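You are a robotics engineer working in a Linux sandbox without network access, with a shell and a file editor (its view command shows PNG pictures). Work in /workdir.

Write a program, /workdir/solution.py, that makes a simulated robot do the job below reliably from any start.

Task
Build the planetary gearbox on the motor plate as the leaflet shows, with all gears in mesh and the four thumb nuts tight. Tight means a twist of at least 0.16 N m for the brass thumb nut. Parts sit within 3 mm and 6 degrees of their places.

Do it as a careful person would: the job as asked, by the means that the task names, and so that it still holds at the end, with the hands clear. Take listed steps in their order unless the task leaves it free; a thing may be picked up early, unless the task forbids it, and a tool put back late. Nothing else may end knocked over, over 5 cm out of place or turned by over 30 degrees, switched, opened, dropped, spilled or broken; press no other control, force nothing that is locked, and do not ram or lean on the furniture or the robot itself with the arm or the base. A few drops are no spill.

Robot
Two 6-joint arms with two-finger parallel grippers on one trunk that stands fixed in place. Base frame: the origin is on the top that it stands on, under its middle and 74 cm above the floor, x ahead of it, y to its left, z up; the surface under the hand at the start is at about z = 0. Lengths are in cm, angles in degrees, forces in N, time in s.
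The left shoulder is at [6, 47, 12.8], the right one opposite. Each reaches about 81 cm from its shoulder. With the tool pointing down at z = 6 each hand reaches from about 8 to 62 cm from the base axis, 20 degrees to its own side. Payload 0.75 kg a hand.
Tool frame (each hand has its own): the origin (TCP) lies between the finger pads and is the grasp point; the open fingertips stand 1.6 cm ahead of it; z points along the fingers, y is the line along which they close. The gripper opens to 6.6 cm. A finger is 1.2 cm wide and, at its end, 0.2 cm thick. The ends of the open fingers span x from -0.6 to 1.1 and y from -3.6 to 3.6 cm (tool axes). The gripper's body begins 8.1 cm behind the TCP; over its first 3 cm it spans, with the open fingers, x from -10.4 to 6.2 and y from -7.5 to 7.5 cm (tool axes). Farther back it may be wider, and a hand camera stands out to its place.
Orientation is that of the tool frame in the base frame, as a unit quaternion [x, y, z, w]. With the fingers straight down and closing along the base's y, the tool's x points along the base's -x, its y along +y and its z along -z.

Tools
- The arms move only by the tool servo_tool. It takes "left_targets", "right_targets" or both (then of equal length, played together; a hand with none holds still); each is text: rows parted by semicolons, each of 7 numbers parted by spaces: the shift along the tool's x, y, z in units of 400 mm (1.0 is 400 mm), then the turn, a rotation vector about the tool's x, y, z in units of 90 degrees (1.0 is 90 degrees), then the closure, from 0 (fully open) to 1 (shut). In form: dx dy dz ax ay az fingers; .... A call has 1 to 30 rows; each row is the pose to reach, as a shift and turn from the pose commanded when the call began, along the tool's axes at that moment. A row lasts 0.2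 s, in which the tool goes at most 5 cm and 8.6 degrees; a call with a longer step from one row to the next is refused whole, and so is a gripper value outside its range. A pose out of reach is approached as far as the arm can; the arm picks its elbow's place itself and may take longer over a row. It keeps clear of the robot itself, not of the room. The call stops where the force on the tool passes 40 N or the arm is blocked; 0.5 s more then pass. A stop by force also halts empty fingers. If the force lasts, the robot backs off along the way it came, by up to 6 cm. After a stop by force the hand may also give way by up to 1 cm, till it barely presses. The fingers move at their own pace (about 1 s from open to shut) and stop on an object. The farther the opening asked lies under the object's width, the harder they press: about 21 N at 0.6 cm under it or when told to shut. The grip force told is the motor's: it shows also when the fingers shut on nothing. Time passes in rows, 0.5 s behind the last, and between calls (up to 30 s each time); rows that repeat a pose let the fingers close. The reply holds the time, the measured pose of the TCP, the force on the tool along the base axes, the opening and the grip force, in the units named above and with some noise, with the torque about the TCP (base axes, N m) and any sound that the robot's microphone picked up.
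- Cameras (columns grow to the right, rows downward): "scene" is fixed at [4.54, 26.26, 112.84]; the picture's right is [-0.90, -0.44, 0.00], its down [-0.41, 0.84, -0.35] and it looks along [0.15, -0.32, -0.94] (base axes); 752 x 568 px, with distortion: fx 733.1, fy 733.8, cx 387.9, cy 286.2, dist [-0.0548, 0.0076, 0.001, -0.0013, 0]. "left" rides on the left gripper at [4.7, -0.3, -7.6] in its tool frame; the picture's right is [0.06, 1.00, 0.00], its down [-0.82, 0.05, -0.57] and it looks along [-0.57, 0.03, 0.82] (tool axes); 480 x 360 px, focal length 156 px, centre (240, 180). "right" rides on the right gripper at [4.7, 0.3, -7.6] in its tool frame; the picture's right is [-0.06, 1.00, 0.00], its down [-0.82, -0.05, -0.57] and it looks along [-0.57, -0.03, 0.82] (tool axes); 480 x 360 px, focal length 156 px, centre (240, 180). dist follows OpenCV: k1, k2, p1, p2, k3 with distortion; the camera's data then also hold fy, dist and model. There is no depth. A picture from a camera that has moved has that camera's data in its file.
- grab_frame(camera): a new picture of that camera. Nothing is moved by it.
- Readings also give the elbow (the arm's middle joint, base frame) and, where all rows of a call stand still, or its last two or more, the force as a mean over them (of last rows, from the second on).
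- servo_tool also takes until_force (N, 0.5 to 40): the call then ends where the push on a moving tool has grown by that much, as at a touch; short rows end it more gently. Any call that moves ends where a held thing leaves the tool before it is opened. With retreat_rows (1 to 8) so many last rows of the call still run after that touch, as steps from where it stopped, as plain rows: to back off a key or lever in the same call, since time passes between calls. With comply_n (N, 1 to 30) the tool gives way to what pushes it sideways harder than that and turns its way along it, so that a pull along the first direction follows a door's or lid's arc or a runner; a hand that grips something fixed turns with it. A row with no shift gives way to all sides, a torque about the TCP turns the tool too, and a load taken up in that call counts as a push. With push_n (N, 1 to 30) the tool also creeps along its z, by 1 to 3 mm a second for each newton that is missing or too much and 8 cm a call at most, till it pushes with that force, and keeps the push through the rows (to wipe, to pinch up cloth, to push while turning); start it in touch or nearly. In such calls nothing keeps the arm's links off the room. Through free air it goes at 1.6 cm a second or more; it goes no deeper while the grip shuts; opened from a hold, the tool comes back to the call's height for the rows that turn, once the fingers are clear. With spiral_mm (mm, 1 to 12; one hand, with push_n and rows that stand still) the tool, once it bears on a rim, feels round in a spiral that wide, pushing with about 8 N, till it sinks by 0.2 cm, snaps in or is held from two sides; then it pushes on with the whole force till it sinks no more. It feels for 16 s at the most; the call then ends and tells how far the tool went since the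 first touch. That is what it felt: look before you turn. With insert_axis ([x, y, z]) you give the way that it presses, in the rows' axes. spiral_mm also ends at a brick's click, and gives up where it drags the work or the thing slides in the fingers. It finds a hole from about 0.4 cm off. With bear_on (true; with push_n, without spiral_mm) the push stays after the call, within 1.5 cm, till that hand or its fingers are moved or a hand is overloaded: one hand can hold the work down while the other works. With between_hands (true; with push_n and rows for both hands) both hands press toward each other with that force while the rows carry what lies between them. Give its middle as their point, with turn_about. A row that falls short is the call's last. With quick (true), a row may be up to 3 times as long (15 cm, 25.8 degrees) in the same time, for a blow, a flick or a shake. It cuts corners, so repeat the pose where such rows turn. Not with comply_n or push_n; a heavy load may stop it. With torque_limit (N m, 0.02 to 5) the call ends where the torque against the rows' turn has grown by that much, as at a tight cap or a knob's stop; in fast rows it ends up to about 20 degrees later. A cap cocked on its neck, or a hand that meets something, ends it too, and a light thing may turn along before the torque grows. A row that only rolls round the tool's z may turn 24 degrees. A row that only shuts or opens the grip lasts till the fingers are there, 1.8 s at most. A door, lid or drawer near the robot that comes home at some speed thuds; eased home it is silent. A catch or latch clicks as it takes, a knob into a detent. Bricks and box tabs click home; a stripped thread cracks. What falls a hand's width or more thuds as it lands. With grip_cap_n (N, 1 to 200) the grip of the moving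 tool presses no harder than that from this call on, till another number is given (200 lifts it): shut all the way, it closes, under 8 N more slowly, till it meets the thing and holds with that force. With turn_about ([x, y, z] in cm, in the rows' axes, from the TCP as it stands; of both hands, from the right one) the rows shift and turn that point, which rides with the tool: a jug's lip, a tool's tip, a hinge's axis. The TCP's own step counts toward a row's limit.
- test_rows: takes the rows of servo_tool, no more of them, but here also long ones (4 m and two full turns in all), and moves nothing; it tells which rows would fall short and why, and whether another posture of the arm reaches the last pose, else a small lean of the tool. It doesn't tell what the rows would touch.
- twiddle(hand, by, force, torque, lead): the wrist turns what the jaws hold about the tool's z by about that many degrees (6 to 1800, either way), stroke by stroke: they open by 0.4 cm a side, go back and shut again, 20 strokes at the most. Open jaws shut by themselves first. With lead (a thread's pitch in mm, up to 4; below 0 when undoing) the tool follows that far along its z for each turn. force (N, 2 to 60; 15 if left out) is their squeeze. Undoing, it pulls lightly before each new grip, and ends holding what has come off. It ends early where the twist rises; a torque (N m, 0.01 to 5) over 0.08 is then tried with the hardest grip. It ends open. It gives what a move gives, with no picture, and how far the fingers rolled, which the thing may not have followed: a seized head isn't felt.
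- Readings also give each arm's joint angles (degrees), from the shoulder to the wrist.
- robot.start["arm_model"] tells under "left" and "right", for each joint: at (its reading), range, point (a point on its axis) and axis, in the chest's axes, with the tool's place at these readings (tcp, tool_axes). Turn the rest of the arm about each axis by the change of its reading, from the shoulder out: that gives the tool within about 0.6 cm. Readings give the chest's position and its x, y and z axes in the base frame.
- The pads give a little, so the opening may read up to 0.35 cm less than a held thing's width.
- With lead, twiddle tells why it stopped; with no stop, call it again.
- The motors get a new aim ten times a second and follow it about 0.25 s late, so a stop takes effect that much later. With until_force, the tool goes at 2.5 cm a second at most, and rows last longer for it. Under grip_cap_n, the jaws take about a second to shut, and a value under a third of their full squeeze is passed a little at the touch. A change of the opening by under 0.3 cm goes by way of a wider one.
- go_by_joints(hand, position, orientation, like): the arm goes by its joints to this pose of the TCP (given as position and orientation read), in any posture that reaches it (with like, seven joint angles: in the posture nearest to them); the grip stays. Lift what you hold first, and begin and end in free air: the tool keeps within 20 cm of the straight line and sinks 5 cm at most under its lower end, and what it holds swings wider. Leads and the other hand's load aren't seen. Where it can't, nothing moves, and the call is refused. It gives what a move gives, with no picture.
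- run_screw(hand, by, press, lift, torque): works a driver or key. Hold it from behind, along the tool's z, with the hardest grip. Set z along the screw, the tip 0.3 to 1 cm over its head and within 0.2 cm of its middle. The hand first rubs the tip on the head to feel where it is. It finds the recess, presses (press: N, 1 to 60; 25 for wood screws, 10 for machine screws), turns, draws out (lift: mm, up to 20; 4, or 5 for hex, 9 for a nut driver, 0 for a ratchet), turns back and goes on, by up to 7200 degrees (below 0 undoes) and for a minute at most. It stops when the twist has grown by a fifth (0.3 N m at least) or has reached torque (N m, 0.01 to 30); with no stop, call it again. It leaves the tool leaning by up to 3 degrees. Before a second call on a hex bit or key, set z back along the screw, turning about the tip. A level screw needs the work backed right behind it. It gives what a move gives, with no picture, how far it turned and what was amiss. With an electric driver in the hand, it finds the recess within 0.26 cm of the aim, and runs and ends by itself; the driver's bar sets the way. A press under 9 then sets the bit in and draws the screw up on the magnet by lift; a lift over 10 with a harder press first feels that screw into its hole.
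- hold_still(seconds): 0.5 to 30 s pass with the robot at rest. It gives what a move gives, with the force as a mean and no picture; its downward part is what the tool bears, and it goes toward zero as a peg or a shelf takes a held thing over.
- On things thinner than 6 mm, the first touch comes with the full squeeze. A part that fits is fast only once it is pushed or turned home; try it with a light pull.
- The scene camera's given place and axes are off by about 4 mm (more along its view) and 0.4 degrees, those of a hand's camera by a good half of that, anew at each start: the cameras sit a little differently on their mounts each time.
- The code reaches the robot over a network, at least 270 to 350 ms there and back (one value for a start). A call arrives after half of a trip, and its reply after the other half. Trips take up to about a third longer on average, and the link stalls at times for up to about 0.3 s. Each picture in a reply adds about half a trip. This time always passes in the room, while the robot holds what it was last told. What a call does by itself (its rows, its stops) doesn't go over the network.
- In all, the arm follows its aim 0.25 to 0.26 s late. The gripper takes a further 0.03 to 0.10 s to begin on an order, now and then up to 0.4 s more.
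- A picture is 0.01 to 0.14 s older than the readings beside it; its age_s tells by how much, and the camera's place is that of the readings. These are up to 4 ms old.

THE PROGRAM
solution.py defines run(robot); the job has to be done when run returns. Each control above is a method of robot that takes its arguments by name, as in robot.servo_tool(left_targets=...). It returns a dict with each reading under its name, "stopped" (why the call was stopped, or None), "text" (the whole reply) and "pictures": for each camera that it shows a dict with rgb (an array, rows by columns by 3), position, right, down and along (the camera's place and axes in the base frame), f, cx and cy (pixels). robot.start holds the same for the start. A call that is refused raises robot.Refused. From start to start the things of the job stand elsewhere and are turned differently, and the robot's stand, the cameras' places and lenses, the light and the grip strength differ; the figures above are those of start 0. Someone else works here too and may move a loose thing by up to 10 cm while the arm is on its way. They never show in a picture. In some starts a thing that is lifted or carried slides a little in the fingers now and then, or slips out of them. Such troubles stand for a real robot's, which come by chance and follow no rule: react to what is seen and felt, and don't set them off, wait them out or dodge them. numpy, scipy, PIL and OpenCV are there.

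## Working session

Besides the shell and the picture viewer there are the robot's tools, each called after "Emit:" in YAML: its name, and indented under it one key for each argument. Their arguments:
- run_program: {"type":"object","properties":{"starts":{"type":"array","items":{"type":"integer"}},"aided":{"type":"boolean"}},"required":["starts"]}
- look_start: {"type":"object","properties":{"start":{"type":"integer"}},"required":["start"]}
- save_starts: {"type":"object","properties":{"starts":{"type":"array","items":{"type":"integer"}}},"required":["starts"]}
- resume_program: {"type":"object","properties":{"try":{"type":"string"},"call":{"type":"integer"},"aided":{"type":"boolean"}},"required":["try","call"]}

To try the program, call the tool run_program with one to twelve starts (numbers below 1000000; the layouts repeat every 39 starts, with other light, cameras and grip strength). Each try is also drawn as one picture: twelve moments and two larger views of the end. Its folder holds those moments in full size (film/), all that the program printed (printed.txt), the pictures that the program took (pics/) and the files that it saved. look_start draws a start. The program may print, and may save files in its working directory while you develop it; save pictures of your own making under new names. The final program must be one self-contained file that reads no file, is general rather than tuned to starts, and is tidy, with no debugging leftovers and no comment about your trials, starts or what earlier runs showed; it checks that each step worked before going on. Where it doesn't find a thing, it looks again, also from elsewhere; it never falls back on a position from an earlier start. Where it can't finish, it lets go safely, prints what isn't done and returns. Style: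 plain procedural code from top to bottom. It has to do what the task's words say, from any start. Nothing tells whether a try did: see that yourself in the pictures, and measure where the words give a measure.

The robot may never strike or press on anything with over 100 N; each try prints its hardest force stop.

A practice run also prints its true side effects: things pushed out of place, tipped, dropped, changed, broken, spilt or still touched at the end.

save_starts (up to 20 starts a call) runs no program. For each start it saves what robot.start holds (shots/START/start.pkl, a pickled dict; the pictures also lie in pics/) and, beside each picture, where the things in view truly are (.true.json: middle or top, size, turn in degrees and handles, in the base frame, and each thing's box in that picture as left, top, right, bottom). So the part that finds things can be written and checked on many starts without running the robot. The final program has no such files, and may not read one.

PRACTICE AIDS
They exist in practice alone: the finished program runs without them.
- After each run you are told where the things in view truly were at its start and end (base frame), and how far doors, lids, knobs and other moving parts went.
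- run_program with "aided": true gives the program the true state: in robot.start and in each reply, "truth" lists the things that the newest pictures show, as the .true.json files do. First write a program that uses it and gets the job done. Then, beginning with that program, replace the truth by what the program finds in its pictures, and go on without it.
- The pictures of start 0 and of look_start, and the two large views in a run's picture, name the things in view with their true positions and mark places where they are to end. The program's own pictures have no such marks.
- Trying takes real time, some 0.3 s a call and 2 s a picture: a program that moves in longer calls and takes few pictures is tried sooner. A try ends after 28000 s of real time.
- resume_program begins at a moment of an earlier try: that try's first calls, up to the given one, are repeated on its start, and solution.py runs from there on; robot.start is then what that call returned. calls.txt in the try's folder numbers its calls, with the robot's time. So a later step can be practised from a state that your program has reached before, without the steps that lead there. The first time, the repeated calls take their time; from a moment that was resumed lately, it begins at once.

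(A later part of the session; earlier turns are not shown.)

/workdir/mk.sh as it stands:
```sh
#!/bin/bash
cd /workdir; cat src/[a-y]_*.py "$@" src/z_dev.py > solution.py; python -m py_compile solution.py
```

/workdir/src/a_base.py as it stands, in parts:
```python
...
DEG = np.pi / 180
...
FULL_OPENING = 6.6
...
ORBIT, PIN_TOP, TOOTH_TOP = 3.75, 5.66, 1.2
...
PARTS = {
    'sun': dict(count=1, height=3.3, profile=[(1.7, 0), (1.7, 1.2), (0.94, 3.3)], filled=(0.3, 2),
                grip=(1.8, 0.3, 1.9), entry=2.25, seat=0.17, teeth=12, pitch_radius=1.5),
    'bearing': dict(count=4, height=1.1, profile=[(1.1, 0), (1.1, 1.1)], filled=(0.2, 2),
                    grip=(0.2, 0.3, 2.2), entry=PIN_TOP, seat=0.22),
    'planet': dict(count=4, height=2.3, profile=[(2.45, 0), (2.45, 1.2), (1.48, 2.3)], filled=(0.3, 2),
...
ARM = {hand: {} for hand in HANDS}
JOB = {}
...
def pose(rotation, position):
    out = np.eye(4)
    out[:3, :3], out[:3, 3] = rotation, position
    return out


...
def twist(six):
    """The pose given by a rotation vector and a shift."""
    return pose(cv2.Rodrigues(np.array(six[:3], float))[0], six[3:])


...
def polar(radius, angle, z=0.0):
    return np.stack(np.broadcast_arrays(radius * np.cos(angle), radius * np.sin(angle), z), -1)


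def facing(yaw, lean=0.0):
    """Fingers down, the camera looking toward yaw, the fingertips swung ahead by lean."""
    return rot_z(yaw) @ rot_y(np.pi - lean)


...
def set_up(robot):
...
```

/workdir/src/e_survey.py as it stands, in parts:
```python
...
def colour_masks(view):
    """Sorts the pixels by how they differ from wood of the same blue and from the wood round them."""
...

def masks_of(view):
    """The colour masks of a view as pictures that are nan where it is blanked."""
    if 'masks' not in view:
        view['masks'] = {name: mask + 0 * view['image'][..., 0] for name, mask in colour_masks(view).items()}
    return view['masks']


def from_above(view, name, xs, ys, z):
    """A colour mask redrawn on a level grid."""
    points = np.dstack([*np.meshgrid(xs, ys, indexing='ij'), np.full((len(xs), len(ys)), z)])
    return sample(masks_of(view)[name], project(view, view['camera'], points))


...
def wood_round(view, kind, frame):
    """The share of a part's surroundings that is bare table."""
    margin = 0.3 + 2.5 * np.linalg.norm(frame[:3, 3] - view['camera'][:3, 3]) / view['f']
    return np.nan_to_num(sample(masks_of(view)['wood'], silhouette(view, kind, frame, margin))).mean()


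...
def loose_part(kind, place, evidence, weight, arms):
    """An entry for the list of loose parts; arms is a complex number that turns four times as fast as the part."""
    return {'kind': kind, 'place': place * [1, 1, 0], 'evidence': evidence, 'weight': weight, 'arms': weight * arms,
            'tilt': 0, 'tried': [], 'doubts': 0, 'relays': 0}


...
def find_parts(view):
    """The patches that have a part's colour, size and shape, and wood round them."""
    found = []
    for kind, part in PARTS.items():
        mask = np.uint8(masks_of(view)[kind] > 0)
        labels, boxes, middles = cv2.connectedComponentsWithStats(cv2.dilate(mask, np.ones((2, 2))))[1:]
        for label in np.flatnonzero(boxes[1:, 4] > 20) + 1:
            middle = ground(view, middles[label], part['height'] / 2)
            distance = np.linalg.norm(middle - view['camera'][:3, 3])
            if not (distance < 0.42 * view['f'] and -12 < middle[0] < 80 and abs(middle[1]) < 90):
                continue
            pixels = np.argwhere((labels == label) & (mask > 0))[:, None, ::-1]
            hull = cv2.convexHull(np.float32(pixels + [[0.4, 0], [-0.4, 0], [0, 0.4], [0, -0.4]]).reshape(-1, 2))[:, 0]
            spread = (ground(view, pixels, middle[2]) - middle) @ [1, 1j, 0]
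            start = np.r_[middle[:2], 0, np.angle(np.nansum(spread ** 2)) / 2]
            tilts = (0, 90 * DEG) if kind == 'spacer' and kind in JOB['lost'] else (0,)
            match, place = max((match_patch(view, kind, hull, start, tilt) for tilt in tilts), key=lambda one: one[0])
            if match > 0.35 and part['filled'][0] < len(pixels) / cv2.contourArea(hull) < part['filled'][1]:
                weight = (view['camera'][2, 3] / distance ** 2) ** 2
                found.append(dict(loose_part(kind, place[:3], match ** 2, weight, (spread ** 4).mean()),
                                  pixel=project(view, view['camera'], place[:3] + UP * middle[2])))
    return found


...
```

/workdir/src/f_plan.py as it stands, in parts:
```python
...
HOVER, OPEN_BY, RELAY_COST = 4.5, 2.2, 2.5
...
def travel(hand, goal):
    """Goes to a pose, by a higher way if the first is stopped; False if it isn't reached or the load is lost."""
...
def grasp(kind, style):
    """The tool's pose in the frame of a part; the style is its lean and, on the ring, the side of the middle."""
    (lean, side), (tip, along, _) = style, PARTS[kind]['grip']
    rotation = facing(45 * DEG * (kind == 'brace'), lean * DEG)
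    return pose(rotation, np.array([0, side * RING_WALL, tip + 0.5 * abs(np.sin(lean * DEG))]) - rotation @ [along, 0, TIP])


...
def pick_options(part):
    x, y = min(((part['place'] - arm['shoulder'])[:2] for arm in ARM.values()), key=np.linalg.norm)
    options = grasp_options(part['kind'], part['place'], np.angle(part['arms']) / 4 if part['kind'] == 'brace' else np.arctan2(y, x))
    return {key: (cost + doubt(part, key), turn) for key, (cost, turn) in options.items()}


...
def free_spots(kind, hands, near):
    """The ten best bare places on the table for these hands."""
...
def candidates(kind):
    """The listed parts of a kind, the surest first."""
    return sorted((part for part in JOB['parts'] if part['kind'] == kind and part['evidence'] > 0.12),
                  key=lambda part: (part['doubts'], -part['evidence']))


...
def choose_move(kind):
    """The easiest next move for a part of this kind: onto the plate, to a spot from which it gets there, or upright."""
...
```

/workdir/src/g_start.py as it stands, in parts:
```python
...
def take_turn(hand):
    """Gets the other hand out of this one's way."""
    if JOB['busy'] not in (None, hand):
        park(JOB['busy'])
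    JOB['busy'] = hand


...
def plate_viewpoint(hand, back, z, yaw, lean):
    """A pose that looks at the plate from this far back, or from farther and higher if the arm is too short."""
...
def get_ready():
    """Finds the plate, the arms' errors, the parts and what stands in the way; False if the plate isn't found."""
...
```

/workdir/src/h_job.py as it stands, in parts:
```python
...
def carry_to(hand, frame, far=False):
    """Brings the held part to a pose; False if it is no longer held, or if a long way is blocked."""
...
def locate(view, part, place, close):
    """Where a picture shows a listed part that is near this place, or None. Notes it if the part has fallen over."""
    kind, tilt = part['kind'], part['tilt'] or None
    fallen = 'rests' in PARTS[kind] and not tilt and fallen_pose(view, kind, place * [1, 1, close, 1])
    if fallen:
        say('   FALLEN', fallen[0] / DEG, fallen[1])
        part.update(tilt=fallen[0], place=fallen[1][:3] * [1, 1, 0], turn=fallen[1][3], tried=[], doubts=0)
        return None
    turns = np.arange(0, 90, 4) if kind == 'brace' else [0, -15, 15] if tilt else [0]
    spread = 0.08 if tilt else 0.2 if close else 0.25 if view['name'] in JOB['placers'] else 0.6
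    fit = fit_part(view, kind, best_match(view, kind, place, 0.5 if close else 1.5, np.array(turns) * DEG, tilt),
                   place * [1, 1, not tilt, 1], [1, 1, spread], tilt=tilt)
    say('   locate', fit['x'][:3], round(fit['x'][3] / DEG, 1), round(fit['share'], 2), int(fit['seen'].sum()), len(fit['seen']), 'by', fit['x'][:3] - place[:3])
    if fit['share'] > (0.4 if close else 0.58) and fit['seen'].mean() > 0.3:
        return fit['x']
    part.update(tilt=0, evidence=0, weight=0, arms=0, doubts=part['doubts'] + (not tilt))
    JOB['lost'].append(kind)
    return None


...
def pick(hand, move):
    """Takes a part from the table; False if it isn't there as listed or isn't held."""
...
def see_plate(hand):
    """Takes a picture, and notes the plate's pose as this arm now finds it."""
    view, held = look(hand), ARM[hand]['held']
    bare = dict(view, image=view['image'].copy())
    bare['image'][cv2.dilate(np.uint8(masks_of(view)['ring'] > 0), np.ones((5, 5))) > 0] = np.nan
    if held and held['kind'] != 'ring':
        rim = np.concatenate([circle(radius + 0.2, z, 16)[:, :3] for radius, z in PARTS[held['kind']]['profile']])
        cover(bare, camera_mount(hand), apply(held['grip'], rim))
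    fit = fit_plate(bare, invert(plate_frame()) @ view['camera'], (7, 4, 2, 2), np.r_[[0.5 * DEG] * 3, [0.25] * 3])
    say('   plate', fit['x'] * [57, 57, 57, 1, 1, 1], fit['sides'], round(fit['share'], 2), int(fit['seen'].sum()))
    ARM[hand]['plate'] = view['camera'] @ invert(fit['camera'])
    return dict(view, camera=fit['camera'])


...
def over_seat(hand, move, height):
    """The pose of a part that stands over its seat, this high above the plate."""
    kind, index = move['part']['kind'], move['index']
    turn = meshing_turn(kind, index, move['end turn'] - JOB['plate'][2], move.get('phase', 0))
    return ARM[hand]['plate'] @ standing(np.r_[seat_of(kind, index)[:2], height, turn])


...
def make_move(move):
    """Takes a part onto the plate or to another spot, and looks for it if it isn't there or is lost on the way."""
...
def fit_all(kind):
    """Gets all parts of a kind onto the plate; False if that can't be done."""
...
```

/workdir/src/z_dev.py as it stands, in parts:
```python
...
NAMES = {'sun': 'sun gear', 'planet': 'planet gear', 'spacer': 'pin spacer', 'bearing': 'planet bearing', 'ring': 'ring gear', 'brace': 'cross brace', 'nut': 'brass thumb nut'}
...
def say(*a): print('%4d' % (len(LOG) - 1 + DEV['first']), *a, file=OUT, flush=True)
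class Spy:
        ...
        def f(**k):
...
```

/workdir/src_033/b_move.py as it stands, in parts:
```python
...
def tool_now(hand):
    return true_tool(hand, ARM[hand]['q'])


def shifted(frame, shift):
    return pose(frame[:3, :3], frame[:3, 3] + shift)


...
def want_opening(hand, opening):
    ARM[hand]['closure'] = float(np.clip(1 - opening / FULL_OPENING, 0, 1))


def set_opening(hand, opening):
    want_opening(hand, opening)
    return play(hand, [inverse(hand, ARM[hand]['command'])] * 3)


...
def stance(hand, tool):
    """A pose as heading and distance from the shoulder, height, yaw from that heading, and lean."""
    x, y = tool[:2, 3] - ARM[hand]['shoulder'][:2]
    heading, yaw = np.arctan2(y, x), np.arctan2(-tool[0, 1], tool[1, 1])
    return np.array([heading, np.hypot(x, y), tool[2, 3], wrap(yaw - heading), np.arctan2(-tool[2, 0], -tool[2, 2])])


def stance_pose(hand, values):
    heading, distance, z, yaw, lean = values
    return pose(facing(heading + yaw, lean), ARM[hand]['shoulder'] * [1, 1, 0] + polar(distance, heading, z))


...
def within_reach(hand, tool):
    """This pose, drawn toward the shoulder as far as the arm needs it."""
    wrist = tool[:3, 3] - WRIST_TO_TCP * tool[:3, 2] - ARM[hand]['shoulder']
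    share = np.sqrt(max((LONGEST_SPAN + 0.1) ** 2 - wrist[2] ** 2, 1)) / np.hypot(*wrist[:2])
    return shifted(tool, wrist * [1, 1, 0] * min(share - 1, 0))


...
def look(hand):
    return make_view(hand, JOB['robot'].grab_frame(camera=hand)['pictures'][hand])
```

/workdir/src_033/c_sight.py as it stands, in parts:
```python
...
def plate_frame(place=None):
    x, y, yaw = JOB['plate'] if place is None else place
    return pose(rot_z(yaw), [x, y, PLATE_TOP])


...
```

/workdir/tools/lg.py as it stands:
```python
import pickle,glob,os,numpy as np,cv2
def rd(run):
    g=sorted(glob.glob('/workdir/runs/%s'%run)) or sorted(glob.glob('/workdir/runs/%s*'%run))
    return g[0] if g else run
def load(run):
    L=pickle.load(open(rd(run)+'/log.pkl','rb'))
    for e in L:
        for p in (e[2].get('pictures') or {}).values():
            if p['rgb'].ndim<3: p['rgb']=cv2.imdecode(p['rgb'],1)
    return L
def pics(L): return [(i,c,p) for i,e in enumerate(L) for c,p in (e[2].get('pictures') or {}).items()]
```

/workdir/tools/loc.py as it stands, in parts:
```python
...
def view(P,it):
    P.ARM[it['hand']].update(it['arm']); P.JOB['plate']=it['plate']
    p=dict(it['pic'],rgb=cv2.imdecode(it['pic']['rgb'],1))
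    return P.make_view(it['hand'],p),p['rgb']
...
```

View /workdir/view/a.png

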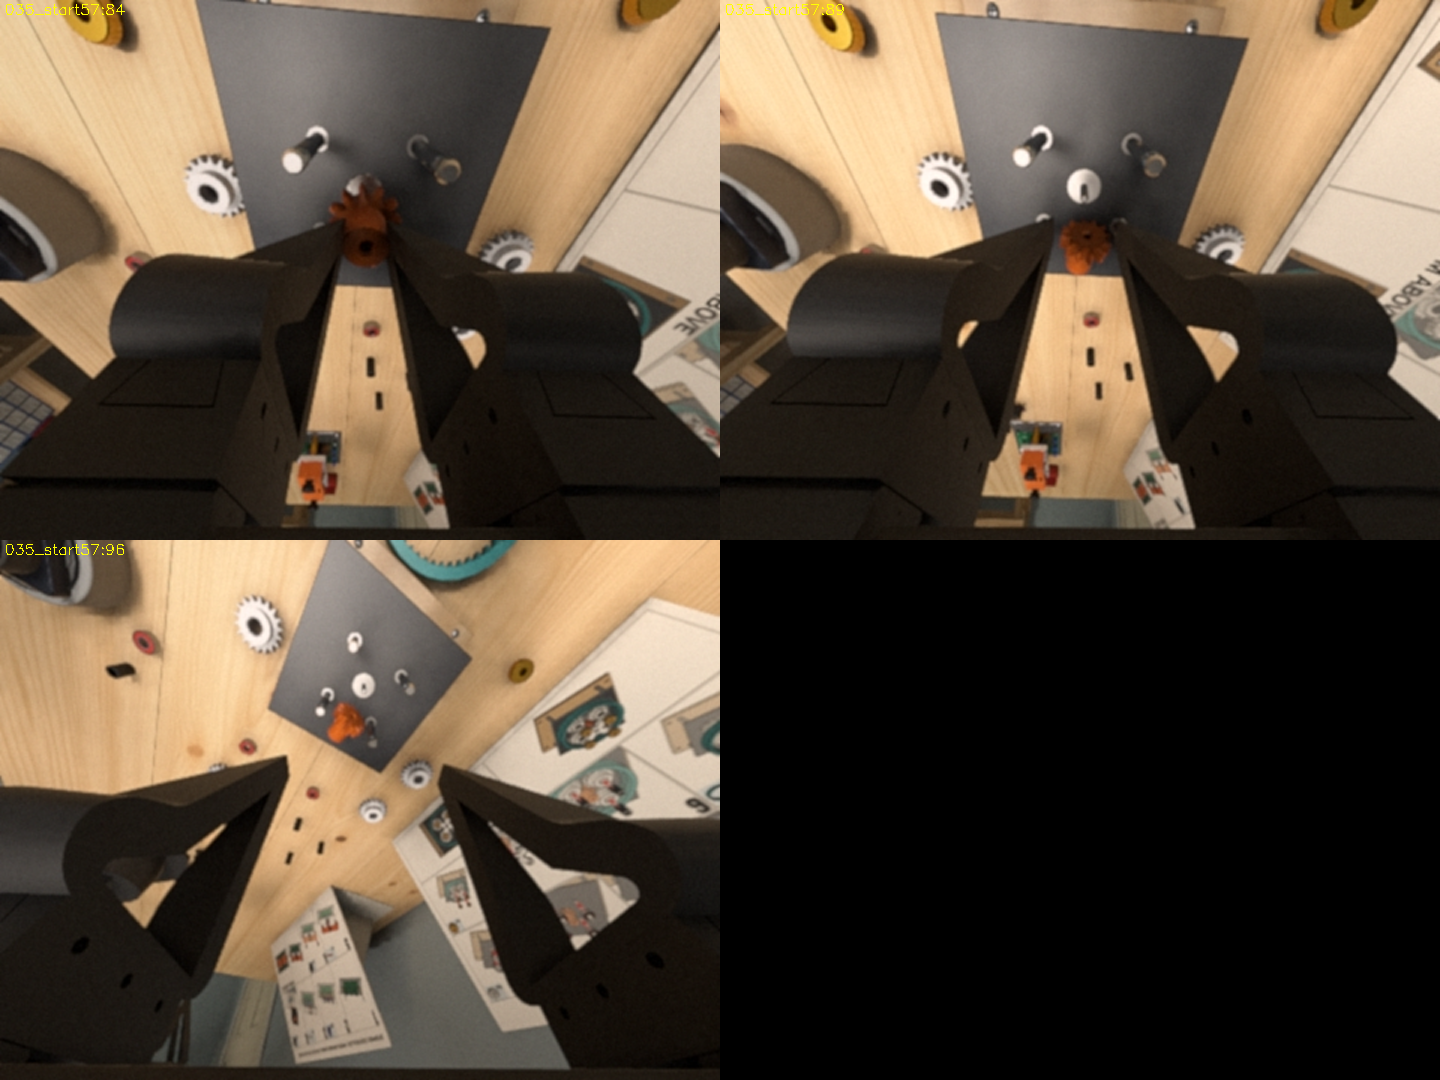

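```bash
cd /workdir && python - <<'E'
import pickle
L=pickle.load(open('runs/035_start57/log.pkl','rb'))
print([t for t in L[96][2]['truth'] if 'sun' in t['name'] or 'plate' in t['name']])
E
cat exp/dropper.py exp/d1.py; cat tools/ds.py | head -60; ls runs/035_start100 | head -40 | tr '\n' ' '; grep -E "MOVE" runs/035_start100/trace.txt | cut -c1-60 | awk '{print $1,$3}' | tr '\n' ' '
```

```text
[{'name': 'sun gear', 'centre': [28.7, 0.9, 7.2], 'size': [3.4, 3.4, 3.3], 'yaw': 8.0, 'tilt': 108, 'foot_top_z': [4.4, 10.0]}]

DROPS = {'spacer': 3, 'nut': 3}
_fit_on = fit_on
RNG = np.random.default_rng(1)
def fit_on(hand, move):
    kind = move['part']['kind']
    if DROPS.get(kind, 0) <= 0:
        return _fit_on(hand, move)
    DROPS[kind] -= 1
    spot = free_spots(kind, [hand], tool_now(hand)[:3, 3])[RNG.integers(6)]
    h, d = stance(hand, pose(facing(0), spot))[:2]
    travel(hand, stance_pose(hand, [h, d, RNG.uniform(6, 11), RNG.uniform(-1.5, 1.5), RNG.choice([-1, 1]) * RNG.uniform(10, 35) * DEG]))
    set_opening(hand, 4.5)
    say('   TEST DROP', kind, tool_now(hand)[:3, 3])
    return False

DROPS = {'spacer': 3, 'nut': 3}
_fit_on = fit_on
RNG = np.random.default_rng(1)
def fit_on(hand, move):
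    kind = move['part']['kind']
    if DROPS.get(kind, 0) <= 0:
        return _fit_on(hand, move)
    DROPS[kind] -= 1
    spot = free_spots(kind, [hand], tool_now(hand)[:3, 3])[RNG.integers(6)]
    h, d = stance(hand, pose(facing(0), spot))[:2]
    travel(hand, stance_pose(hand, [h, d, RNG.uniform(6, 11), RNG.uniform(-1.5, 1.5), RNG.choice([-1, 1]) * RNG.uniform(10, 35) * DEG]))
    set_opening(hand, 4.5)
    say('   TEST DROP', kind, tool_now(hand)[:3, 3])
    return False
def main(robot):
    restore(robot, '033_start68', 244)
    for kind in ('spacer', 'brace', 'nut'):
        say(kind, fit_all(kind))
    take_turn(None)
"""load a run's views with its final calibration into the program's namespace"""
import sys,os,glob,pickle,numpy as np,cv2
sys.path.insert(0,'/workdir/tools')
from lg import *; from mont import mont
np.set_printoptions(precision=2,suppress=True,linewidth=200)
def prog(files=None):
    G={}
    files=files or sorted(glob.glob('/workdir/src/[a-y]_*.py'))
    exec(compile(''.join(open(f).read() for f in files),'prog','exec'),G); G['say']=lambda *a:None
    return G
KIND={'sun gear':'sun','planet gear':'planet','pin spacer':'spacer','planet bearing':'bearing','ring gear':'ring','cross brace':'brace','brass thumb nut':'nut'}
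def truth(L,upto=70):
    T=[]
    for e in L[:upto]:
        for t in e[2].get('truth') or []:
            if t['name'] in KIND and not any(k==KIND[t['name']] and np.hypot(*(p[:2]-t['centre'][:2]))<1 for k,p in T): T.append((KIND[t['name']],np.array(t['centre'])))
    return T
def views(G,run,upto=70):
    L=load(run)[:upto]
    class R: start=L[0][2]
    G['set_up'](R)
    for h in G['HANDS']: G['ARM'][h].update(L[-1][3][h]); G['ARM'][h]['width']=6.6
    G['JOB']['plate']=L[-1][4]
    V=[]
    for i,c,p in pics(L):
        v=G['plain_view'](c,p) if c=='scene' else G['make_view'](c,p)
        v['name']=c; v['i']=i; v['rgb']=p['rgb']; V.append(v)
    return L,V
calls.txt film film.png log.pkl pics printed.txt room.npz solution.py state_111.pkl state_129.pkl state_149.pkl state_163.pkl state_184.pkl state_205.pkl state_223.pkl state_241.pkl state_255.pkl state_276.pkl state_294.pkl state_316.pkl state_334.pkl state_356.pkl state_378.pkl state_396.pkl state_450.pkl state_506.pkl state_521.pkl state_572.pkl state_58.pkl state_586.pkl state_72.pkl state_93.pkl trace.txt 58 sun 72 sun 93 bearing 111 bearing 129 bearing 149 bearing 163 bearing 184 planet 205 planet 223 planet 241 planet 255 planet 276 ring 294 spacer 316 spacer 334 spacer 356 spacer 378 brace 396 nut 450 nut 506 nut 521 nut 572 nut 586 nut 
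```

```bash
cd /workdir && cp -r src src_035 && sed -i "s/if fit\['share'\] > (0.4 if close else 0.58) and/if fit['share'] > (0.4 if close else 0.58 - 0.05 * min(part['doubts'], 2)) and/" src/h_job.py && grep -n "0.58" src/h_job.py && cat > exp/e1.py <<'E'

import fcntl
def ticket():
    with open('/tmp/ticket', 'a+') as f:
        fcntl.flock(f, fcntl.LOCK_EX); f.seek(0); n = len(f.read()); f.write('x'); return n
_fit_on = fit_on
MODE = {}
def views_of_plate(hand, kind):
    want_opening(hand, FULL_OPENING)
    for yaw in (0, 70, 140, -70, -140):
        tool = plate_viewpoint(hand, 0, 16, yaw, 0)
        travel(hand, within_reach(hand, shifted(tool, 4 * tool[:3, 0] * [1, 1, 0])))
        look(hand)
        say('PVIEW', kind, MODE['n'], [(t['centre'], t['tilt']) for t in JOB['robot'].truth if t['name'] == NAMES[kind]])
def drop_on_plate(kind, rng):
    move = choose_move(kind)
    if not move: return
    if 'index' not in move: return make_move(move)
    hand = move['key'][0]; take_turn(hand)
    if not pick(hand, move): return
    ARM[hand]['plate'] = plate_frame()
    frame = over_seat(hand, move, PIN_TOP + rng.uniform(1.3, 2.5))
    frame = shifted(frame, polar(rng.uniform(0.5, 2.5), rng.uniform(0, 7))) @ twist(np.r_[rng.normal(0, 7 * DEG, 2), 0, 0, 0, 0])
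    if carry_to(hand, frame, True):
        set_opening(hand, PARTS[kind]['grip'][2] + 1.5)
    ARM[hand]['held'] = None
    MODE['n'] = MODE.get('n', 0) + 1
    views_of_plate(hand, kind)
def drop_on_table(kind, rng):
    parts = [p for p in candidates(kind) if not p.get('dropped')]
    if not parts: return
    part = parts[0]; options = pick_options(part); key = min(options, key=options.get); hand = key[0]
    take_turn(hand)
    if not pick(hand, {'part': part, 'key': key, 'turn': options[key][1], 'hold': grasp(kind, key[1])}): return
    spot = free_spots(kind, [hand], tool_now(hand)[:3, 3])[rng.integers(4)]
    h, d = stance(hand, pose(facing(0), spot))[:2]
    travel(hand, stance_pose(hand, [h, d, rng.uniform(7, 15), rng.uniform(-1, 1), rng.choice([-1, 1]) * rng.uniform(10, 40) * DEG]))
    set_opening(hand, 5); ARM[hand]['held'] = None
    MODE['n'] = MODE.get('n', 0) + 1
    want_opening(hand, FULL_OPENING)
    travel(hand, within_reach(hand, stance_pose(hand, [h, d, 25, 0, 5 * DEG]))); look(hand)
    T = [t for t in JOB['robot'].truth if t['name'] == NAMES[kind]]
    say('TVIEW far', kind, MODE['n'], spot, [(t['centre'], t['tilt']) for t in T])
    if not T: return
    t = min(T, key=lambda t: np.hypot(*(t['centre'][:2] - spot[:2])))
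    JOB['parts'].append(dict(loose_part(kind, np.array(t['centre']), 20, 1, 0), dropped=1))
    h, d = stance(hand, pose(facing(0), t['centre']))[:2]
    want_opening(hand, PARTS[kind]['grip'][2] + OPEN_BY)
    for yaw in (0, 80):
        travel(hand, within_reach(hand, stance_pose(hand, [h, d, HOVER + 3.2, yaw * DEG, 0]))); look(hand)
        say('TVIEW hover', kind, MODE['n'], (t['centre'], t['tilt']))
def main(robot):
    n = ticket(); rng = np.random.default_rng(n)
    target = ['nut', 'spacer', 'planet', 'bearing', 'sun', 'nut', 'spacer', 'planet', 'bearing', 'sun', 'spacer', 'nut'][n % 12]
    say('TARGET', target)
    set_up(robot); get_ready()
    for kind in PARTS:
        if kind == target: break
        if not fit_all(kind): return
    for _ in range(PARTS[target]['count'] + 1):
        if MODE.get('n', 0) < min(PARTS[target]['count'], 3): drop_on_plate(target, rng)
    for kind in {'sun': ['planet'] * 4 + ['bearing'] * 2, 'bearing': ['planet'] * 4, 'planet': ['planet']}.get(target, []):
        drop_on_table(kind, rng)
E
rm -f /tmp/ticket; ./mk.sh exp/e1.py
```

```text
72:    if fit['share'] > (0.4 if close else 0.58 - 0.05 * min(part['doubts'], 2)) and fit['seen'].mean() > 0.3:
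```

Emit:
run_program:
  starts: [0,1,2,3,4,5,6,7,8,9,10,11]
  aided: true

```text
start 0: the program ran to its end; ended at 722 s after 345 calls; force stops 0; side effects: none; picture: runs/036_start0/film.png
truly, at the start (base frame, cm): sun gear middle [7.6, -20.9, 1.7], turned -109.0 degrees; planet bearing middle [49.7, -0.5, 0.6], turned -67.0 degrees; planet gear middle [16.9, 4.8, 1.2], turned -68.0 degrees; pin spacer middle [30.1, -26.7, 1.3], turned -9.0 degrees; planet bearing middle [44.4, -1.0, 0.6], turned 26.0 degrees; planet gear middle [40.8, 7.0, 1.2], turned -8.0 degrees; pin spacer middle [22.3, -1.1, 1.3], turned 153.0 degrees; planet bearing middle [58.1, -35.8, 0.6], turned -2.0 degrees; planet gear middle [32.0, -37.7, 1.2], turned -160.0 degrees; pin spacer middle [20.0, -15.5, 1.3], turned -156.0 degrees; planet bearing middle [49.0, -33.0, 0.6], turned -15.0 degrees; planet gear middle [49.1, -19.0, 1.2], turned -79.0 degrees; pin spacer middle [9.8, -12.2, 1.3], turned 152.0 degrees; ring gear middle [29.0, 16.6, 1.2], turned -91.0 degrees; cross brace middle [45.0, 18.4, 0.5], turned -42.0 degrees; brass thumb nut middle [21.1, -5.3, 0.9], turned -71.0 degrees
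truly, at the end (base frame, cm): sun gear middle [33.5, -5.0, 7.6], turned -116.0 degrees; planet bearing middle [36.1, -7.6, 6.5], turned 2.0 degrees; planet gear middle [30.8, -7.6, 7.1], turned -100.0 degrees; pin spacer middle [33.4, -0.3, 7.3], turned 134.0 degrees; planet bearing middle [30.8, -2.4, 6.5], turned 2.0 degrees; planet gear middle [30.8, -2.4, 7.1], turned 31.0 degrees; pin spacer middle [33.0, -3.3, 8.5], turned 41.0 degrees; planet bearing middle [36.1, -2.4, 6.5], turned -58.0 degrees; planet gear middle [36.1, -2.3, 7.1], turned -136.0 degrees; pin spacer middle [10.7, -8.3, 0.6], turned 44.0 degrees; planet gear middle [36.1, -7.6, 7.1], turned 114.0 degrees; pin spacer middle [15.4, -10.0, 1.3], turned 149.0 degrees; ring gear middle [33.4, -4.8, 7.0], turned 160.0 degrees; cross brace middle [45.0, 18.4, 0.5], turned -42.0 degrees; brass thumb nut middle [21.1, -5.3, 0.9], turned -71.0 degrees; brass thumb nut middle [50.3, 4.8, 0.9], turned -111.0 degrees

start 1: the program ran to its end; ended at 1020 s after 484 calls; force stops 0; side effects: none; picture: runs/036_start1/film.png
truly, at the start (base frame, cm): sun gear middle [21.4, -9.9, 1.7], turned -155.0 degrees; planet bearing middle [16.8, -21.9, 0.6], turned -16.0 degrees; planet gear middle [12.1, -5.4, 1.2], turned -129.0 degrees; pin spacer middle [40.5, -13.8, 1.3], turned 67.0 degrees; planet bearing middle [13.7, -34.3, 0.6], turned 51.0 degrees; planet gear middle [33.9, -13.7, 1.2], turned -102.0 degrees; pin spacer middle [50.7, -27.1, 1.3], turned -114.0 degrees; planet bearing middle [33.4, 15.2, 0.6], turned -48.0 degrees; planet gear middle [31.2, -35.8, 1.2], turned 122.0 degrees; pin spacer middle [47.1, -14.7, 1.3], turned 160.0 degrees; planet bearing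 middle [44.5, -25.8, 0.6], turned -63.0 degrees; planet gear middle [46.6, -3.4, 1.2], turned -66.0 degrees; pin spacer middle [55.4, -28.7, 1.3], turned 81.0 degrees; ring gear middle [17.9, 18.1, 1.2], turned -166.0 degrees; cross brace middle [44.2, 19.2, 0.5], turned 78.0 degrees; brass thumb nut middle [40.3, 32.4, 0.9], turned -24.0 degrees
truly, at the end (base frame, cm): sun gear middle [33.5, 0.0, 7.6], turned -141.0 degrees; planet gear middle [30.8, 2.7, 7.1], turned -114.0 degrees; planet gear middle [30.8, -2.6, 7.1], turned -104.0 degrees; pin spacer middle [36.2, -2.7, 8.3], turned -52.0 degrees; planet gear middle [36.1, -2.6, 7.1], turned 90.0 degrees; pin spacer middle [30.8, 2.7, 8.3], turned 178.0 degrees; planet gear middle [36.1, 2.6, 7.1], turned -100.0 degrees; ring gear middle [33.5, 0.2, 7.0], turned -104.0 degrees; cross brace middle [33.5, 0.0, 10.1], turned 45.0 degrees; brass thumb nut middle [28.8, 0.1, 7.2], turned 16.0 degrees; brass thumb nut middle [35.2, -0.2, 11.5], turned 38.0 degrees; brass thumb nut middle [20.8, 41.3, 0.9], turned -96.0 degrees; brass thumb nut middle [33.6, 5.1, 7.4], turned -47.0 degrees; clamp nut middle [27.0, -54.0, 8.4], turned -90.0 degrees; fan guard middle [27.0, -62.0, 6.2], turned -90.0 degrees; cooling fan middle [27.0, -62.0, 5.9], turned -90.0 degrees

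start 2: the program ran to its end; ended at 400 s after 195 calls; force stops 0; side effects: none; picture: runs/036_start2/film.png
truly, at the start (base frame, cm): sun gear middle [34.2, -29.5, 1.7], turned 80.0 degrees; planet bearing middle [27.5, -16.0, 0.6], turned -174.0 degrees; planet gear middle [10.2, 0.9, 1.2], turned 71.0 degrees; pin spacer middle [32.7, -20.0, 1.3], turned -85.0 degrees; planet bearing middle [21.1, 0.8, 0.6], turned 140.0 degrees; planet gear middle [47.2, -29.8, 1.2], turned -169.0 degrees; pin spacer middle [21.0, -28.7, 1.3], turned -6.0 degrees; planet bearing middle [12.1, -20.8, 0.6], turned 116.0 degrees; planet gear middle [12.2, -10.7, 1.2], turned 61.0 degrees; pin spacer middle [29.7, -35.8, 1.3], turned -178.0 degrees; planet bearing middle [49.1, 6.5, 0.6], turned -75.0 degrees; planet gear middle [42.5, -18.3, 1.2], turned 152.0 degrees; pin spacer middle [14.6, -24.8, 1.3], turned -14.0 degrees; ring gear middle [26.3, 22.9, 1.2], turned -89.0 degrees; cross brace middle [43.5, 16.7, 0.5], turned -178.0 degrees; brass thumb nut middle [59.1, 27.5, 0.9], turned -176.0 degrees
truly, at the end (base frame, cm): sun gear middle [33.5, 0.0, 7.6], turned 155.0 degrees; planet bearing middle [27.5, -1.6, 6.4], turned -39.0 degrees; planet gear middle [10.2, 0.9, 1.2], turned 71.0 degrees; pin spacer middle [32.7, -20.0, 1.3], turned -85.0 degrees; planet bearing middle [31.9, 4.4, 6.4], turned 51.0 degrees; planet gear middle [39.3, -31.6, 1.2], turned -129.0 degrees; pin spacer middle [21.0, -28.7, 1.3], turned -6.0 degrees; planet bearing middle [23.2, 15.1, 1.1], turned 53.0 degrees; planet gear middle [14.0, -16.8, 1.2], turned 59.0 degrees; pin spacer middle [29.7, -35.8, 1.3], turned -178.0 degrees; planet bearing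 middle [49.1, 6.5, 0.6], turned -75.0 degrees; planet gear middle [42.1, -21.2, 1.2], turned 106.0 degrees; pin spacer middle [14.6, -24.8, 1.3], turned -14.0 degrees; ring gear middle [26.3, 22.9, 1.2], turned -89.0 degrees; cross brace middle [43.5, 16.7, 0.5], turned -178.0 degrees; brass thumb nut middle [59.1, 27.5, 0.9], turned -176.0 degrees

start 3: the program ran to its end; ended at 1008 s after 477 calls; force stops 0; side effects: none; picture: runs/036_start3/film.png
truly, at the start (base frame, cm): sun gear middle [14.5, -9.7, 1.7], turned 154.0 degrees; planet bearing middle [23.4, -40.4, 0.6], turned 128.0 degrees; planet gear middle [19.2, 19.0, 1.2], turned -21.0 degrees; pin spacer middle [21.2, -11.0, 1.3], turned -40.0 degrees; planet bearing middle [57.9, -24.2, 0.6], turned 146.0 degrees; planet gear middle [10.1, 5.3, 1.2], turned -61.0 degrees; pin spacer middle [34.0, -23.1, 1.3], turned 74.0 degrees; planet bearing middle [23.9, -22.4, 0.6], turned -38.0 degrees; planet gear middle [-0.3, -19.2, 1.2], turned 115.0 degrees; pin spacer middle [38.9, -20.9, 1.3], turned -151.0 degrees; planet bearing middle [42.9, -25.0, 0.6], turned 166.0 degrees; planet gear middle [31.7, -16.0, 1.2], turned 92.0 degrees; pin spacer middle [6.7, -21.0, 1.3], turned -4.0 degrees; ring gear middle [24.1, 33.5, 1.2], turned 0.0 degrees; cross brace middle [41.0, 0.1, 0.5], turned -12.0 degrees; brass thumb nut middle [7.1, 33.9, 0.9], turned 50.0 degrees
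truly, at the end (base frame, cm): sun gear middle [28.5, 5.0, 7.6], turned 158.0 degrees; planet gear middle [31.1, 2.3, 7.1], turned -11.0 degrees; pin spacer middle [31.2, 7.7, 8.4], turned -18.0 degrees; planet gear middle [31.1, 7.7, 7.1], turned -1.0 degrees; planet gear middle [25.9, 7.6, 7.1], turned 130.0 degrees; planet gear middle [25.9, 2.4, 7.1], turned 79.0 degrees; pin spacer middle [25.8, 2.4, 8.4], turned -31.0 degrees; ring gear middle [28.5, 5.0, 7.0], turned -28.0 degrees; cross brace middle [28.5, 5.0, 10.2], turned 45.0 degrees; brass thumb nut middle [7.1, 33.9, 0.9], turned 50.0 degrees; brass thumb nut middle [33.5, 4.7, 7.4], turned -155.0 degrees; brass thumb nut middle [33.5, 6.5, 8.4], turned 1.0 degrees; brass thumb nut middle [34.6, 17.4, 0.9], turned -101.0 degrees; clamp nut middle [22.0, -49.0, 8.4], turned -90.0 degrees; fan guard middle [22.0, -57.0, 6.2], turned -90.0 degrees; cooling fan middle [22.0, -57.0, 5.9], turned -90.0 degrees

start 4: the simulator could not run this start; take another

start 5: the simulator could not run this start; take another

start 6: the program ran to its end; ended at 354 s after 184 calls; force stops 0; side effects: none; picture: runs/036_start6/film.png
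truly, at the start (base frame, cm): sun gear middle [42.7, -14.7, 1.7], turned 109.0 degrees; planet bearing middle [18.2, 7.2, 0.6], turned 112.0 degrees; planet gear middle [0.0, -16.8, 1.2], turned 83.0 degrees; pin spacer middle [9.0, -16.4, 1.3], turned 144.0 degrees; planet bearing middle [16.6, -3.2, 0.6], turned 174.0 degrees; planet gear middle [19.4, -10.0, 1.2], turned 9.0 degrees; pin spacer middle [17.6, 0.4, 1.3], turned -147.0 degrees; planet bearing middle [40.4, -0.8, 0.6], turned 69.0 degrees; planet gear middle [31.6, -19.1, 1.2], turned -30.0 degrees; pin spacer middle [52.8, -20.5, 1.3], turned 75.0 degrees; planet bearing middle [25.8, -34.2, 0.6], turned -74.0 degrees; planet gear middle [17.2, -26.1, 1.2], turned 25.0 degrees; pin spacer middle [34.8, -34.6, 1.3], turned 38.0 degrees; ring gear middle [19.2, 22.8, 1.2], turned 92.0 degrees; cross brace middle [36.4, 27.2, 0.5], turned -57.0 degrees; brass thumb nut middle [21.4, 35.4, 0.9], turned 152.0 degrees
truly, at the end (base frame, cm): sun gear middle [45.7, 5.9, 1.7], turned 98.0 degrees; planet bearing middle [12.9, -8.3, 0.6], turned 144.0 degrees; planet gear middle [41.7, -24.6, 1.2], turned -4.0 degrees; pin spacer middle [9.0, -16.4, 1.3], turned 144.0 degrees; planet bearing middle [33.3, -32.9, 0.6], turned -170.0 degrees; planet gear middle [25.6, -7.8, 1.2], turned -80.0 degrees; pin spacer middle [17.6, 0.4, 1.3], turned -147.0 degrees; planet bearing middle [40.4, -0.8, 0.6], turned 69.0 degrees; planet gear middle [35.5, -22.1, 1.2], turned -46.0 degrees; pin spacer middle [52.8, -20.5, 1.3], turned 75.0 degrees; planet bearing middle [25.8, -34.2, 0.6], turned -74.0 degrees; planet gear middle [18.4, -14.3, 1.2], turned 33.0 degrees; pin spacer middle [34.8, -34.6, 1.3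], turned 38.0 degrees; ring gear middle [19.2, 22.8, 1.2], turned 92.0 degrees; cross brace middle [36.4, 27.2, 0.5], turned -57.0 degrees; brass thumb nut middle [21.4, 35.4, 0.9], turned 152.0 degrees

start 7: the program ran to its end; ended at 492 s after 237 calls; force stops 0; side effects: none; picture: runs/036_start7/film.png
truly, at the start (base frame, cm): sun gear middle [27.2, -14.1, 1.7], turned -97.0 degrees; planet bearing middle [43.0, -5.6, 0.6], turned -101.0 degrees; planet gear middle [46.8, 9.2, 1.2], turned -13.0 degrees; pin spacer middle [24.5, -19.1, 1.3], turned 10.0 degrees; planet bearing middle [28.7, 1.3, 0.6], turned 140.0 degrees; planet gear middle [53.5, -15.2, 1.2], turned -29.0 degrees; pin spacer middle [20.8, 3.8, 1.3], turned 177.0 degrees; planet bearing middle [47.4, -3.5, 0.6], turned -129.0 degrees; planet gear middle [40.2, -23.4, 1.2], turned -84.0 degrees; pin spacer middle [22.8, 9.3, 1.3], turned -142.0 degrees; planet bearing middle [16.5, 6.0, 0.6], turned -60.0 degrees; planet gear middle [11.8, -8.8, 1.2], turned 9.0 degrees; pin spacer middle [23.2, -1.5, 1.3], turned -40.0 degrees; ring gear middle [10.0, 20.6, 1.2], turned -137.0 degrees; cross brace middle [41.8, 34.2, 0.5], turned 14.0 degrees; brass thumb nut middle [58.1, 39.4, 0.9], turned -133.0 degrees
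truly, at the end (base frame, cm): sun gear middle [33.5, 15.0, 7.6], turned -96.0 degrees; planet bearing middle [27.2, 11.2, 6.4], turned -98.0 degrees; planet gear middle [36.5, 46.1, 1.2], turned 62.0 degrees; pin spacer middle [24.5, -19.1, 1.3], turned 10.0 degrees; planet bearing middle [-5.6, 37.3, 1.1], turned 161.0 degrees; planet gear middle [33.5, -16.5, 1.2], turned 19.0 degrees; pin spacer middle [20.8, 3.8, 1.3], turned 177.0 degrees; planet bearing middle [47.4, -3.5, 0.6], turned -129.0 degrees; planet gear middle [37.9, -27.8, 1.2], turned -72.0 degrees; pin spacer middle [22.8, 9.3, 1.3], turned -142.0 degrees; planet bearing middle [23.8, 16.2, 0.6], turned -138.0 degrees; planet gear middle [14.4, -2.6, 1.2], turned 70.0 degrees; pin spacer middle [23.2, -1.5, 1.3], turned -40.0 degrees; ring gear middle [10.0, 20.6, 1.2], turned -137.0 degrees; cross brace middle [41.8, 34.2, 0.5], turned 14.0 degrees; brass thumb nut middle [58.1, 39.4, 0.9], turned -133.0 degrees

start 8: the simulator could not run this start; take another

start 9: the simulator could not run this start; take another

start 10: the simulator could not run this start; take another

start 11: the program ran to its end; ended at 562 s after 262 calls; force stops 0; side effects: none; picture: runs/036_start11/film.png
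truly, at the start (base frame, cm): sun gear middle [40.1, 3.4, 1.7], turned 16.0 degrees; planet bearing middle [22.0, -16.4, 0.6], turned 168.0 degrees; planet gear middle [0.5, -14.9, 1.2], turned -137.0 degrees; pin spacer middle [45.6, -27.6, 1.3], turned 110.0 degrees; planet bearing middle [13.8, -29.6, 0.6], turned -136.0 degrees; planet gear middle [14.8, 11.9, 1.2], turned 47.0 degrees; pin spacer middle [47.7, -24.5, 1.3], turned -172.0 degrees; planet bearing middle [6.8, 12.1, 0.6], turned 166.0 degrees; planet gear middle [39.6, -31.9, 1.2], turned -45.0 degrees; pin spacer middle [32.3, -5.1, 1.3], turned 1.0 degrees; planet bearing middle [8.7, -3.3, 0.6], turned -172.0 degrees; planet gear middle [41.1, 16.5, 1.2], turned -108.0 degrees; pin spacer middle [36.8, -1.4, 1.3], turned -112.0 degrees; ring gear middle [29.1, 32.2, 1.2], turned -86.0 degrees; cross brace middle [46.8, 48.9, 0.5], turned 150.0 degrees; brass thumb nut middle [26.1, 53.5, 0.9], turned 78.0 degrees
truly, at the end (base frame, cm): sun gear middle [28.5, 10.0, 7.6], turned -37.0 degrees; planet bearing middle [25.8, 7.3, 6.5], turned 166.0 degrees; planet gear middle [7.5, -12.8, 1.2], turned 174.0 degrees; pin spacer middle [45.6, -27.6, 1.3], turned 110.0 degrees; planet bearing middle [31.1, 12.7, 6.5], turned -32.0 degrees; planet gear middle [41.3, 5.2, 1.2], turned -31.0 degrees; pin spacer middle [47.7, -24.5, 1.3], turned -172.0 degrees; planet bearing middle [25.8, 12.6, 6.5], turned -166.0 degrees; planet gear middle [33.5, -2.2, 1.2], turned 95.0 degrees; pin spacer middle [30.5, -15.8, 0.6], turned 136.0 degrees; planet bearing middle [31.2, 7.3, 6.5], turned 146.0 degrees; planet gear middle [-6.4, 6.3, 1.2], turned 63.0 degrees; pin spacer middle [36.8, -1.4, 1.3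], turned -112.0 degrees; ring gear middle [29.1, 32.2, 1.2], turned -86.0 degrees; cross brace middle [46.8, 48.9, 0.5], turned 150.0 degrees; brass thumb nut middle [26.1, 53.5, 0.9], turned 78.0 degrees
```

```bash
cd /workdir; df -h /workdir /tmp | cat; free -m; du -sh runs; for s in 4 5 8 9 10; do echo "== $s: $(ls runs/036_start$s 2>/dev/null | tr '\n' ' ' | cut -c1-200)"; tail -2 runs/036_start$s/trace.txt 2>/dev/null | cut -c1-150; done; cat /sys/fs/cgroup/memory.max /sys/fs/cgroup/memory.peak 2>/dev/null; grep -E "oom" /sys/fs/cgroup/memory.events 2>/dev/null; ps aux --sort=-rss | head -5 | cut -c1-150
```

```text
Filesystem      Size  Used Avail Use% Mounted on
/dev/vda        252G  9.3G   72G  12% /
/dev/vda        252G  9.3G   72G  12% /
               total        used        free      shared  buff/cache   available
Mem:            3984         377        3290          13         555        3607
Swap:              0           0           0
6.3G	runs
== 4: pics printed.txt solution.py trace.txt 
  67 right plate [28.62  4.9   0.  ] [-0.37  1.63 -1.82  0.01  0.19  0.16] 4 0.97
  69 right plate [28.41  4.57  0.  ] [-0.14  2.02 -1.4  -0.44  0.01 -0.01] 4 0.96
== 5: pics printed.txt solution.py trace.txt 
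  72 right plate [33.23 -0.11  0.  ] [ 0.06  0.51 -0.63 -0.29  0.06  0.14] 4 0.81
  72 right [ 0.68  0.25 -0.1  -2.6   1.35  0.54] [33.06 -0.13 -0.01]
== 8: pics printed.txt room.npz solution.py state_70.pkl trace.txt 
  70 MOVE sun [ 28.26 -16.69] right (10, 0) 0 2.2 0 TRUE [28.6, -16.3] yaw -12.0 tilt 0 z 0.0
  72    locate [ 28.24 -16.62  -0.25] 53.7 0.98 56 56 by [-0.01  0.07 -0.25]
== 9: pics printed.txt solution.py trace.txt 
  51 left plate [34.27  0.19  0.  ] [ 0.09 -0.51  0.51  0.11  0.11  0.06] 4 0.99
  54 left plate [34.19  0.45  0.  ] [-0.04 -0.53  0.75 -0.05 -0.17 -0.14] 4 0.99
== 10: pics printed.txt solution.py trace.txt 
  54 left plate [ 33.67 -10.14   0.  ] [-0.32  0.1  -0.52  0.02 -0.13 -0.06] 4 0.76
  56 left plate [ 33.71 -10.     0.  ] [-0.2   0.31 -0.36  0.07 -0.17 -0.22] 4 0.94
USER       PID %CPU %MEM    VSZ   RSS TTY      STAT START   TIME COMMAND
root         1  0.7  0.3  66576 14216 ?        S<Ll Dec23   3:59 /process_api --firecracker-init --addr 0.0.0.0:2024 --max-ws-buffer-size 32768 --bloc
agent     8195  0.0  0.1   7112  4216 ?        R    03:22   0:00 ps aux --sort=-rss
agent     8197  0.0  0.0   7696  3460 ?        S    03:22   0:00 cut -c1-150
```

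```bash
cd /workdir && python - <<'E'
import re
p='src/e_survey.py'; s=open(p).read()
old=s[s.index("def masks_of(view):"):s.index("def from_above(")]
new='''def mask_of(view, name):
    """A colour mask of a view as a picture that is nan where the view is blanked."""
    if 'masks' not in view:
        view['masks'] = colour_masks(view)
    return view['masks'][name] + 0 * view['image'][..., 0]


'''
s=s.replace(old,new)
s=s.replace("masks_of(view)[name]","mask_of(view, name)").replace("masks_of(view)['wood']","mask_of(view, 'wood')").replace("masks_of(view)[kind]","mask_of(view, kind)")
open(p,'w').write(s)
p='src/h_job.py'; s=open(p).read()
s=s.replace("masks_of(view)['ring']","mask_of(view, 'ring')")
open(p,'w').write(s)
E
grep -n masks_of src/*.py; python tools/mem.py 035_start100 2>&1 | head -3; grep -hE "PVIEW|TVIEW far" runs/036_*/trace.txt | awk '{k=$2 $3 $4 $5; if (k!=p) print; p=k}' | awk '!s[$2 $3 $4 $5 $6 $7]++' | cut -c1-170 | head -60
```

```text
numpy/_core/_methods.py:51: RuntimeWarning: overflow encountered in reduce
  return umr_sum(a, axis, dtype, out, keepdims, initial, where)
base 147
 294 PVIEW spacer 1 [([30.1, -26.7, 1.3], 0), ([22.3, -1.1, 1.3], 0), ([10.7, -8.3, 0.6], 90), ([15.4, -10.0, 1.3], 0)]
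 315 PVIEW spacer 2 [([33.4, -0.3, 7.3], 117), ([22.3, -1.1, 1.3], 0), ([10.7, -8.3, 0.6], 90), ([15.4, -10.0, 1.3], 0)]
 336 PVIEW spacer 3 [([33.4, -0.3, 7.3], 117), ([33.0, -3.3, 8.5], 0), ([10.7, -8.3, 0.6], 90), ([15.4, -10.0, 1.3], 0)]
 433 PVIEW nut 1 [([40.3, 32.4, 0.9], 0), ([29.4, 36.6, 0.9], 0), ([20.8, 41.3, 0.9], 0), ([33.6, 5.1, 7.4], 123)]
 454 PVIEW nut 2 [([28.8, 0.2, 7.2], 18), ([29.4, 36.6, 0.9], 0), ([20.8, 41.3, 0.9], 0), ([33.6, 5.1, 7.4], 122)]
 475 PVIEW nut 3 [([28.8, 0.1, 7.2], 18), ([35.2, -0.2, 11.5], 179), ([20.8, 41.3, 0.9], 0), ([33.6, 5.1, 7.4], 122)]
 192 PVIEW planet 1 [([0.5, -14.9, 1.2], 0), ([41.3, 5.2, 1.2], 0), ([39.6, -31.9, 1.2], 0), ([41.1, 16.5, 1.2], 0)]
 214 PVIEW planet 2 [([0.5, -14.9, 1.2], 0), ([41.3, 5.2, 1.2], 0), ([33.5, -2.2, 1.2], 180), ([41.1, 16.5, 1.2], 0)]
 235 PVIEW planet 3 [([0.5, -14.9, 1.2], 0), ([41.3, 5.2, 1.2], 0), ([33.5, -2.2, 1.2], 180), ([-6.4, 6.3, 1.2], 0)]
 258 TVIEW far planet 4 [  9. -12.   0.] [([7.5, -12.8, 1.2], 0), ([41.3, 5.2, 1.2], 0), ([33.5, -2.2, 1.2], 180), ([-6.4, 6.3, 1.2], 0)]
 101 PVIEW bearing 1 [([27.5, -16.0, 0.6], 0), ([21.1, 0.8, 0.6], 0), ([28.5, -1.7, 6.9], 90), ([49.1, 6.5, 0.6], 0)]
 121 PVIEW bearing 2 [([27.5, -1.6, 6.4], 180), ([21.1, 0.8, 0.6], 0), ([23.2, 15.1, 1.1], 90), ([49.1, 6.5, 0.6], 0)]
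 144 PVIEW bearing 3 [([27.5, -1.6, 6.4], 180), ([31.9, 4.4, 6.4], 180), ([23.2, 15.1, 1.1], 90), ([49.1, 6.5, 0.6], 0)]
 166 TVIEW far planet 4 [ 42. -30.   0.] [([10.2, 0.9, 1.2], 0), ([39.3, -31.6, 1.2], 0), ([12.2, -10.7, 1.2], 0), ([42.5, -18.3, 1.2], 0)]
 181 TVIEW far planet 5 [ 42. -21.   0.] [([10.2, 0.9, 1.2], 0), ([39.3, -31.6, 1.2], 0), ([12.2, -10.7, 1.2], 0), ([42.1, -21.2, 1.2], 0)]
 424 PVIEW nut 1 [([7.1, 33.9, 0.9], 0)]
 445 PVIEW nut 2 [([7.1, 33.9, 0.9], 0)]
 468 PVIEW nut 3 [([7.1, 33.9, 0.9], 0)]
  82 PVIEW sun 1 [([45.7, 5.9, 1.7], 0)]
 102 TVIEW far planet 2 [ 21. -12.   0.] [([0.0, -16.8, 1.2], 0), ([25.6, -7.8, 1.2], 180), ([31.6, -19.1, 1.2], 0), ([17.2, -26.1, 1.2], 0)]
 117 TVIEW far planet 3 [ 18. -15.   0.] [([0.0, -16.8, 1.2], 0), ([25.6, -7.8, 1.2], 180), ([31.6, -19.1, 1.2], 0), ([18.4, -14.3, 1.2], 0)]
 134 TVIEW far planet 4 [ 30. -18.   0.] [([0.0, -16.8, 1.2], 0), ([25.6, -7.8, 1.2], 180), ([32.4, -17.0, 1.2], 0), ([18.4, -14.3, 1.2], 0)]
 149 TVIEW far planet 5 [ 39. -27.   0.] [([41.7, -24.6, 1.2], 0), ([25.6, -7.8, 1.2], 180), ([35.5, -22.1, 1.2], 0), ([18.4, -14.3, 1.2], 0)]
 165 TVIEW far bearing 6 [ 9. -9.  0.] [([12.9, -8.3, 0.6], 0), ([16.6, -3.2, 0.6], 0), ([40.4, -0.8, 0.6], 0), ([25.8, -34.2, 0.6], 0)]
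 180 TVIEW far bearing 7 [ 33. -27.   0.] [([12.9, -8.3, 0.6], 0), ([33.3, -32.9, 0.6], 0), ([40.4, -0.8, 0.6], 0), ([25.8, -34.2, 0.6], 0)]
 114 PVIEW bearing 1 [([43.0, -5.6, 0.6], 0), ([28.7, 1.3, 0.6], 0), ([47.4, -3.5, 0.6], 0), ([23.8, 16.2, 0.6], 180)]
 135 PVIEW bearing 2 [([43.0, -5.6, 0.6], 0), ([-5.6, 37.3, 1.1], 90), ([47.4, -3.5, 0.6], 0), ([23.8, 16.2, 0.6], 180)]
 156 PVIEW bearing 3 [([27.2, 11.2, 6.4], 0), ([-5.6, 37.3, 1.1], 90), ([47.4, -3.5, 0.6], 0), ([23.8, 16.2, 0.6], 180)]
 181 TVIEW far planet 4 [ 33. -18.   0.] [([46.8, 9.2, 1.2], 0), ([33.5, -16.5, 1.2], 0), ([40.2, -23.4, 1.2], 0), ([11.8, -8.8, 1.2], 0)]
 199 TVIEW far planet 5 [15. -3.  0.] [([46.8, 9.2, 1.2], 0), ([33.5, -16.5, 1.2], 0), ([40.2, -23.4, 1.2], 0), ([14.4, -2.6, 1.2], 0)]
 216 TVIEW far planet 6 [ 39. -27.   0.] [([46.8, 9.2, 1.2], 0), ([33.5, -16.5, 1.2], 0), ([37.9, -27.8, 1.2], 0), ([14.4, -2.6, 1.2], 0)]
 233 TVIEW far planet 7 [36. 45.  0.] [([36.5, 46.1, 1.2], 0), ([33.5, -16.5, 1.2], 0), ([37.9, -27.8, 1.2], 0), ([14.4, -2.6, 1.2], 0)]
```

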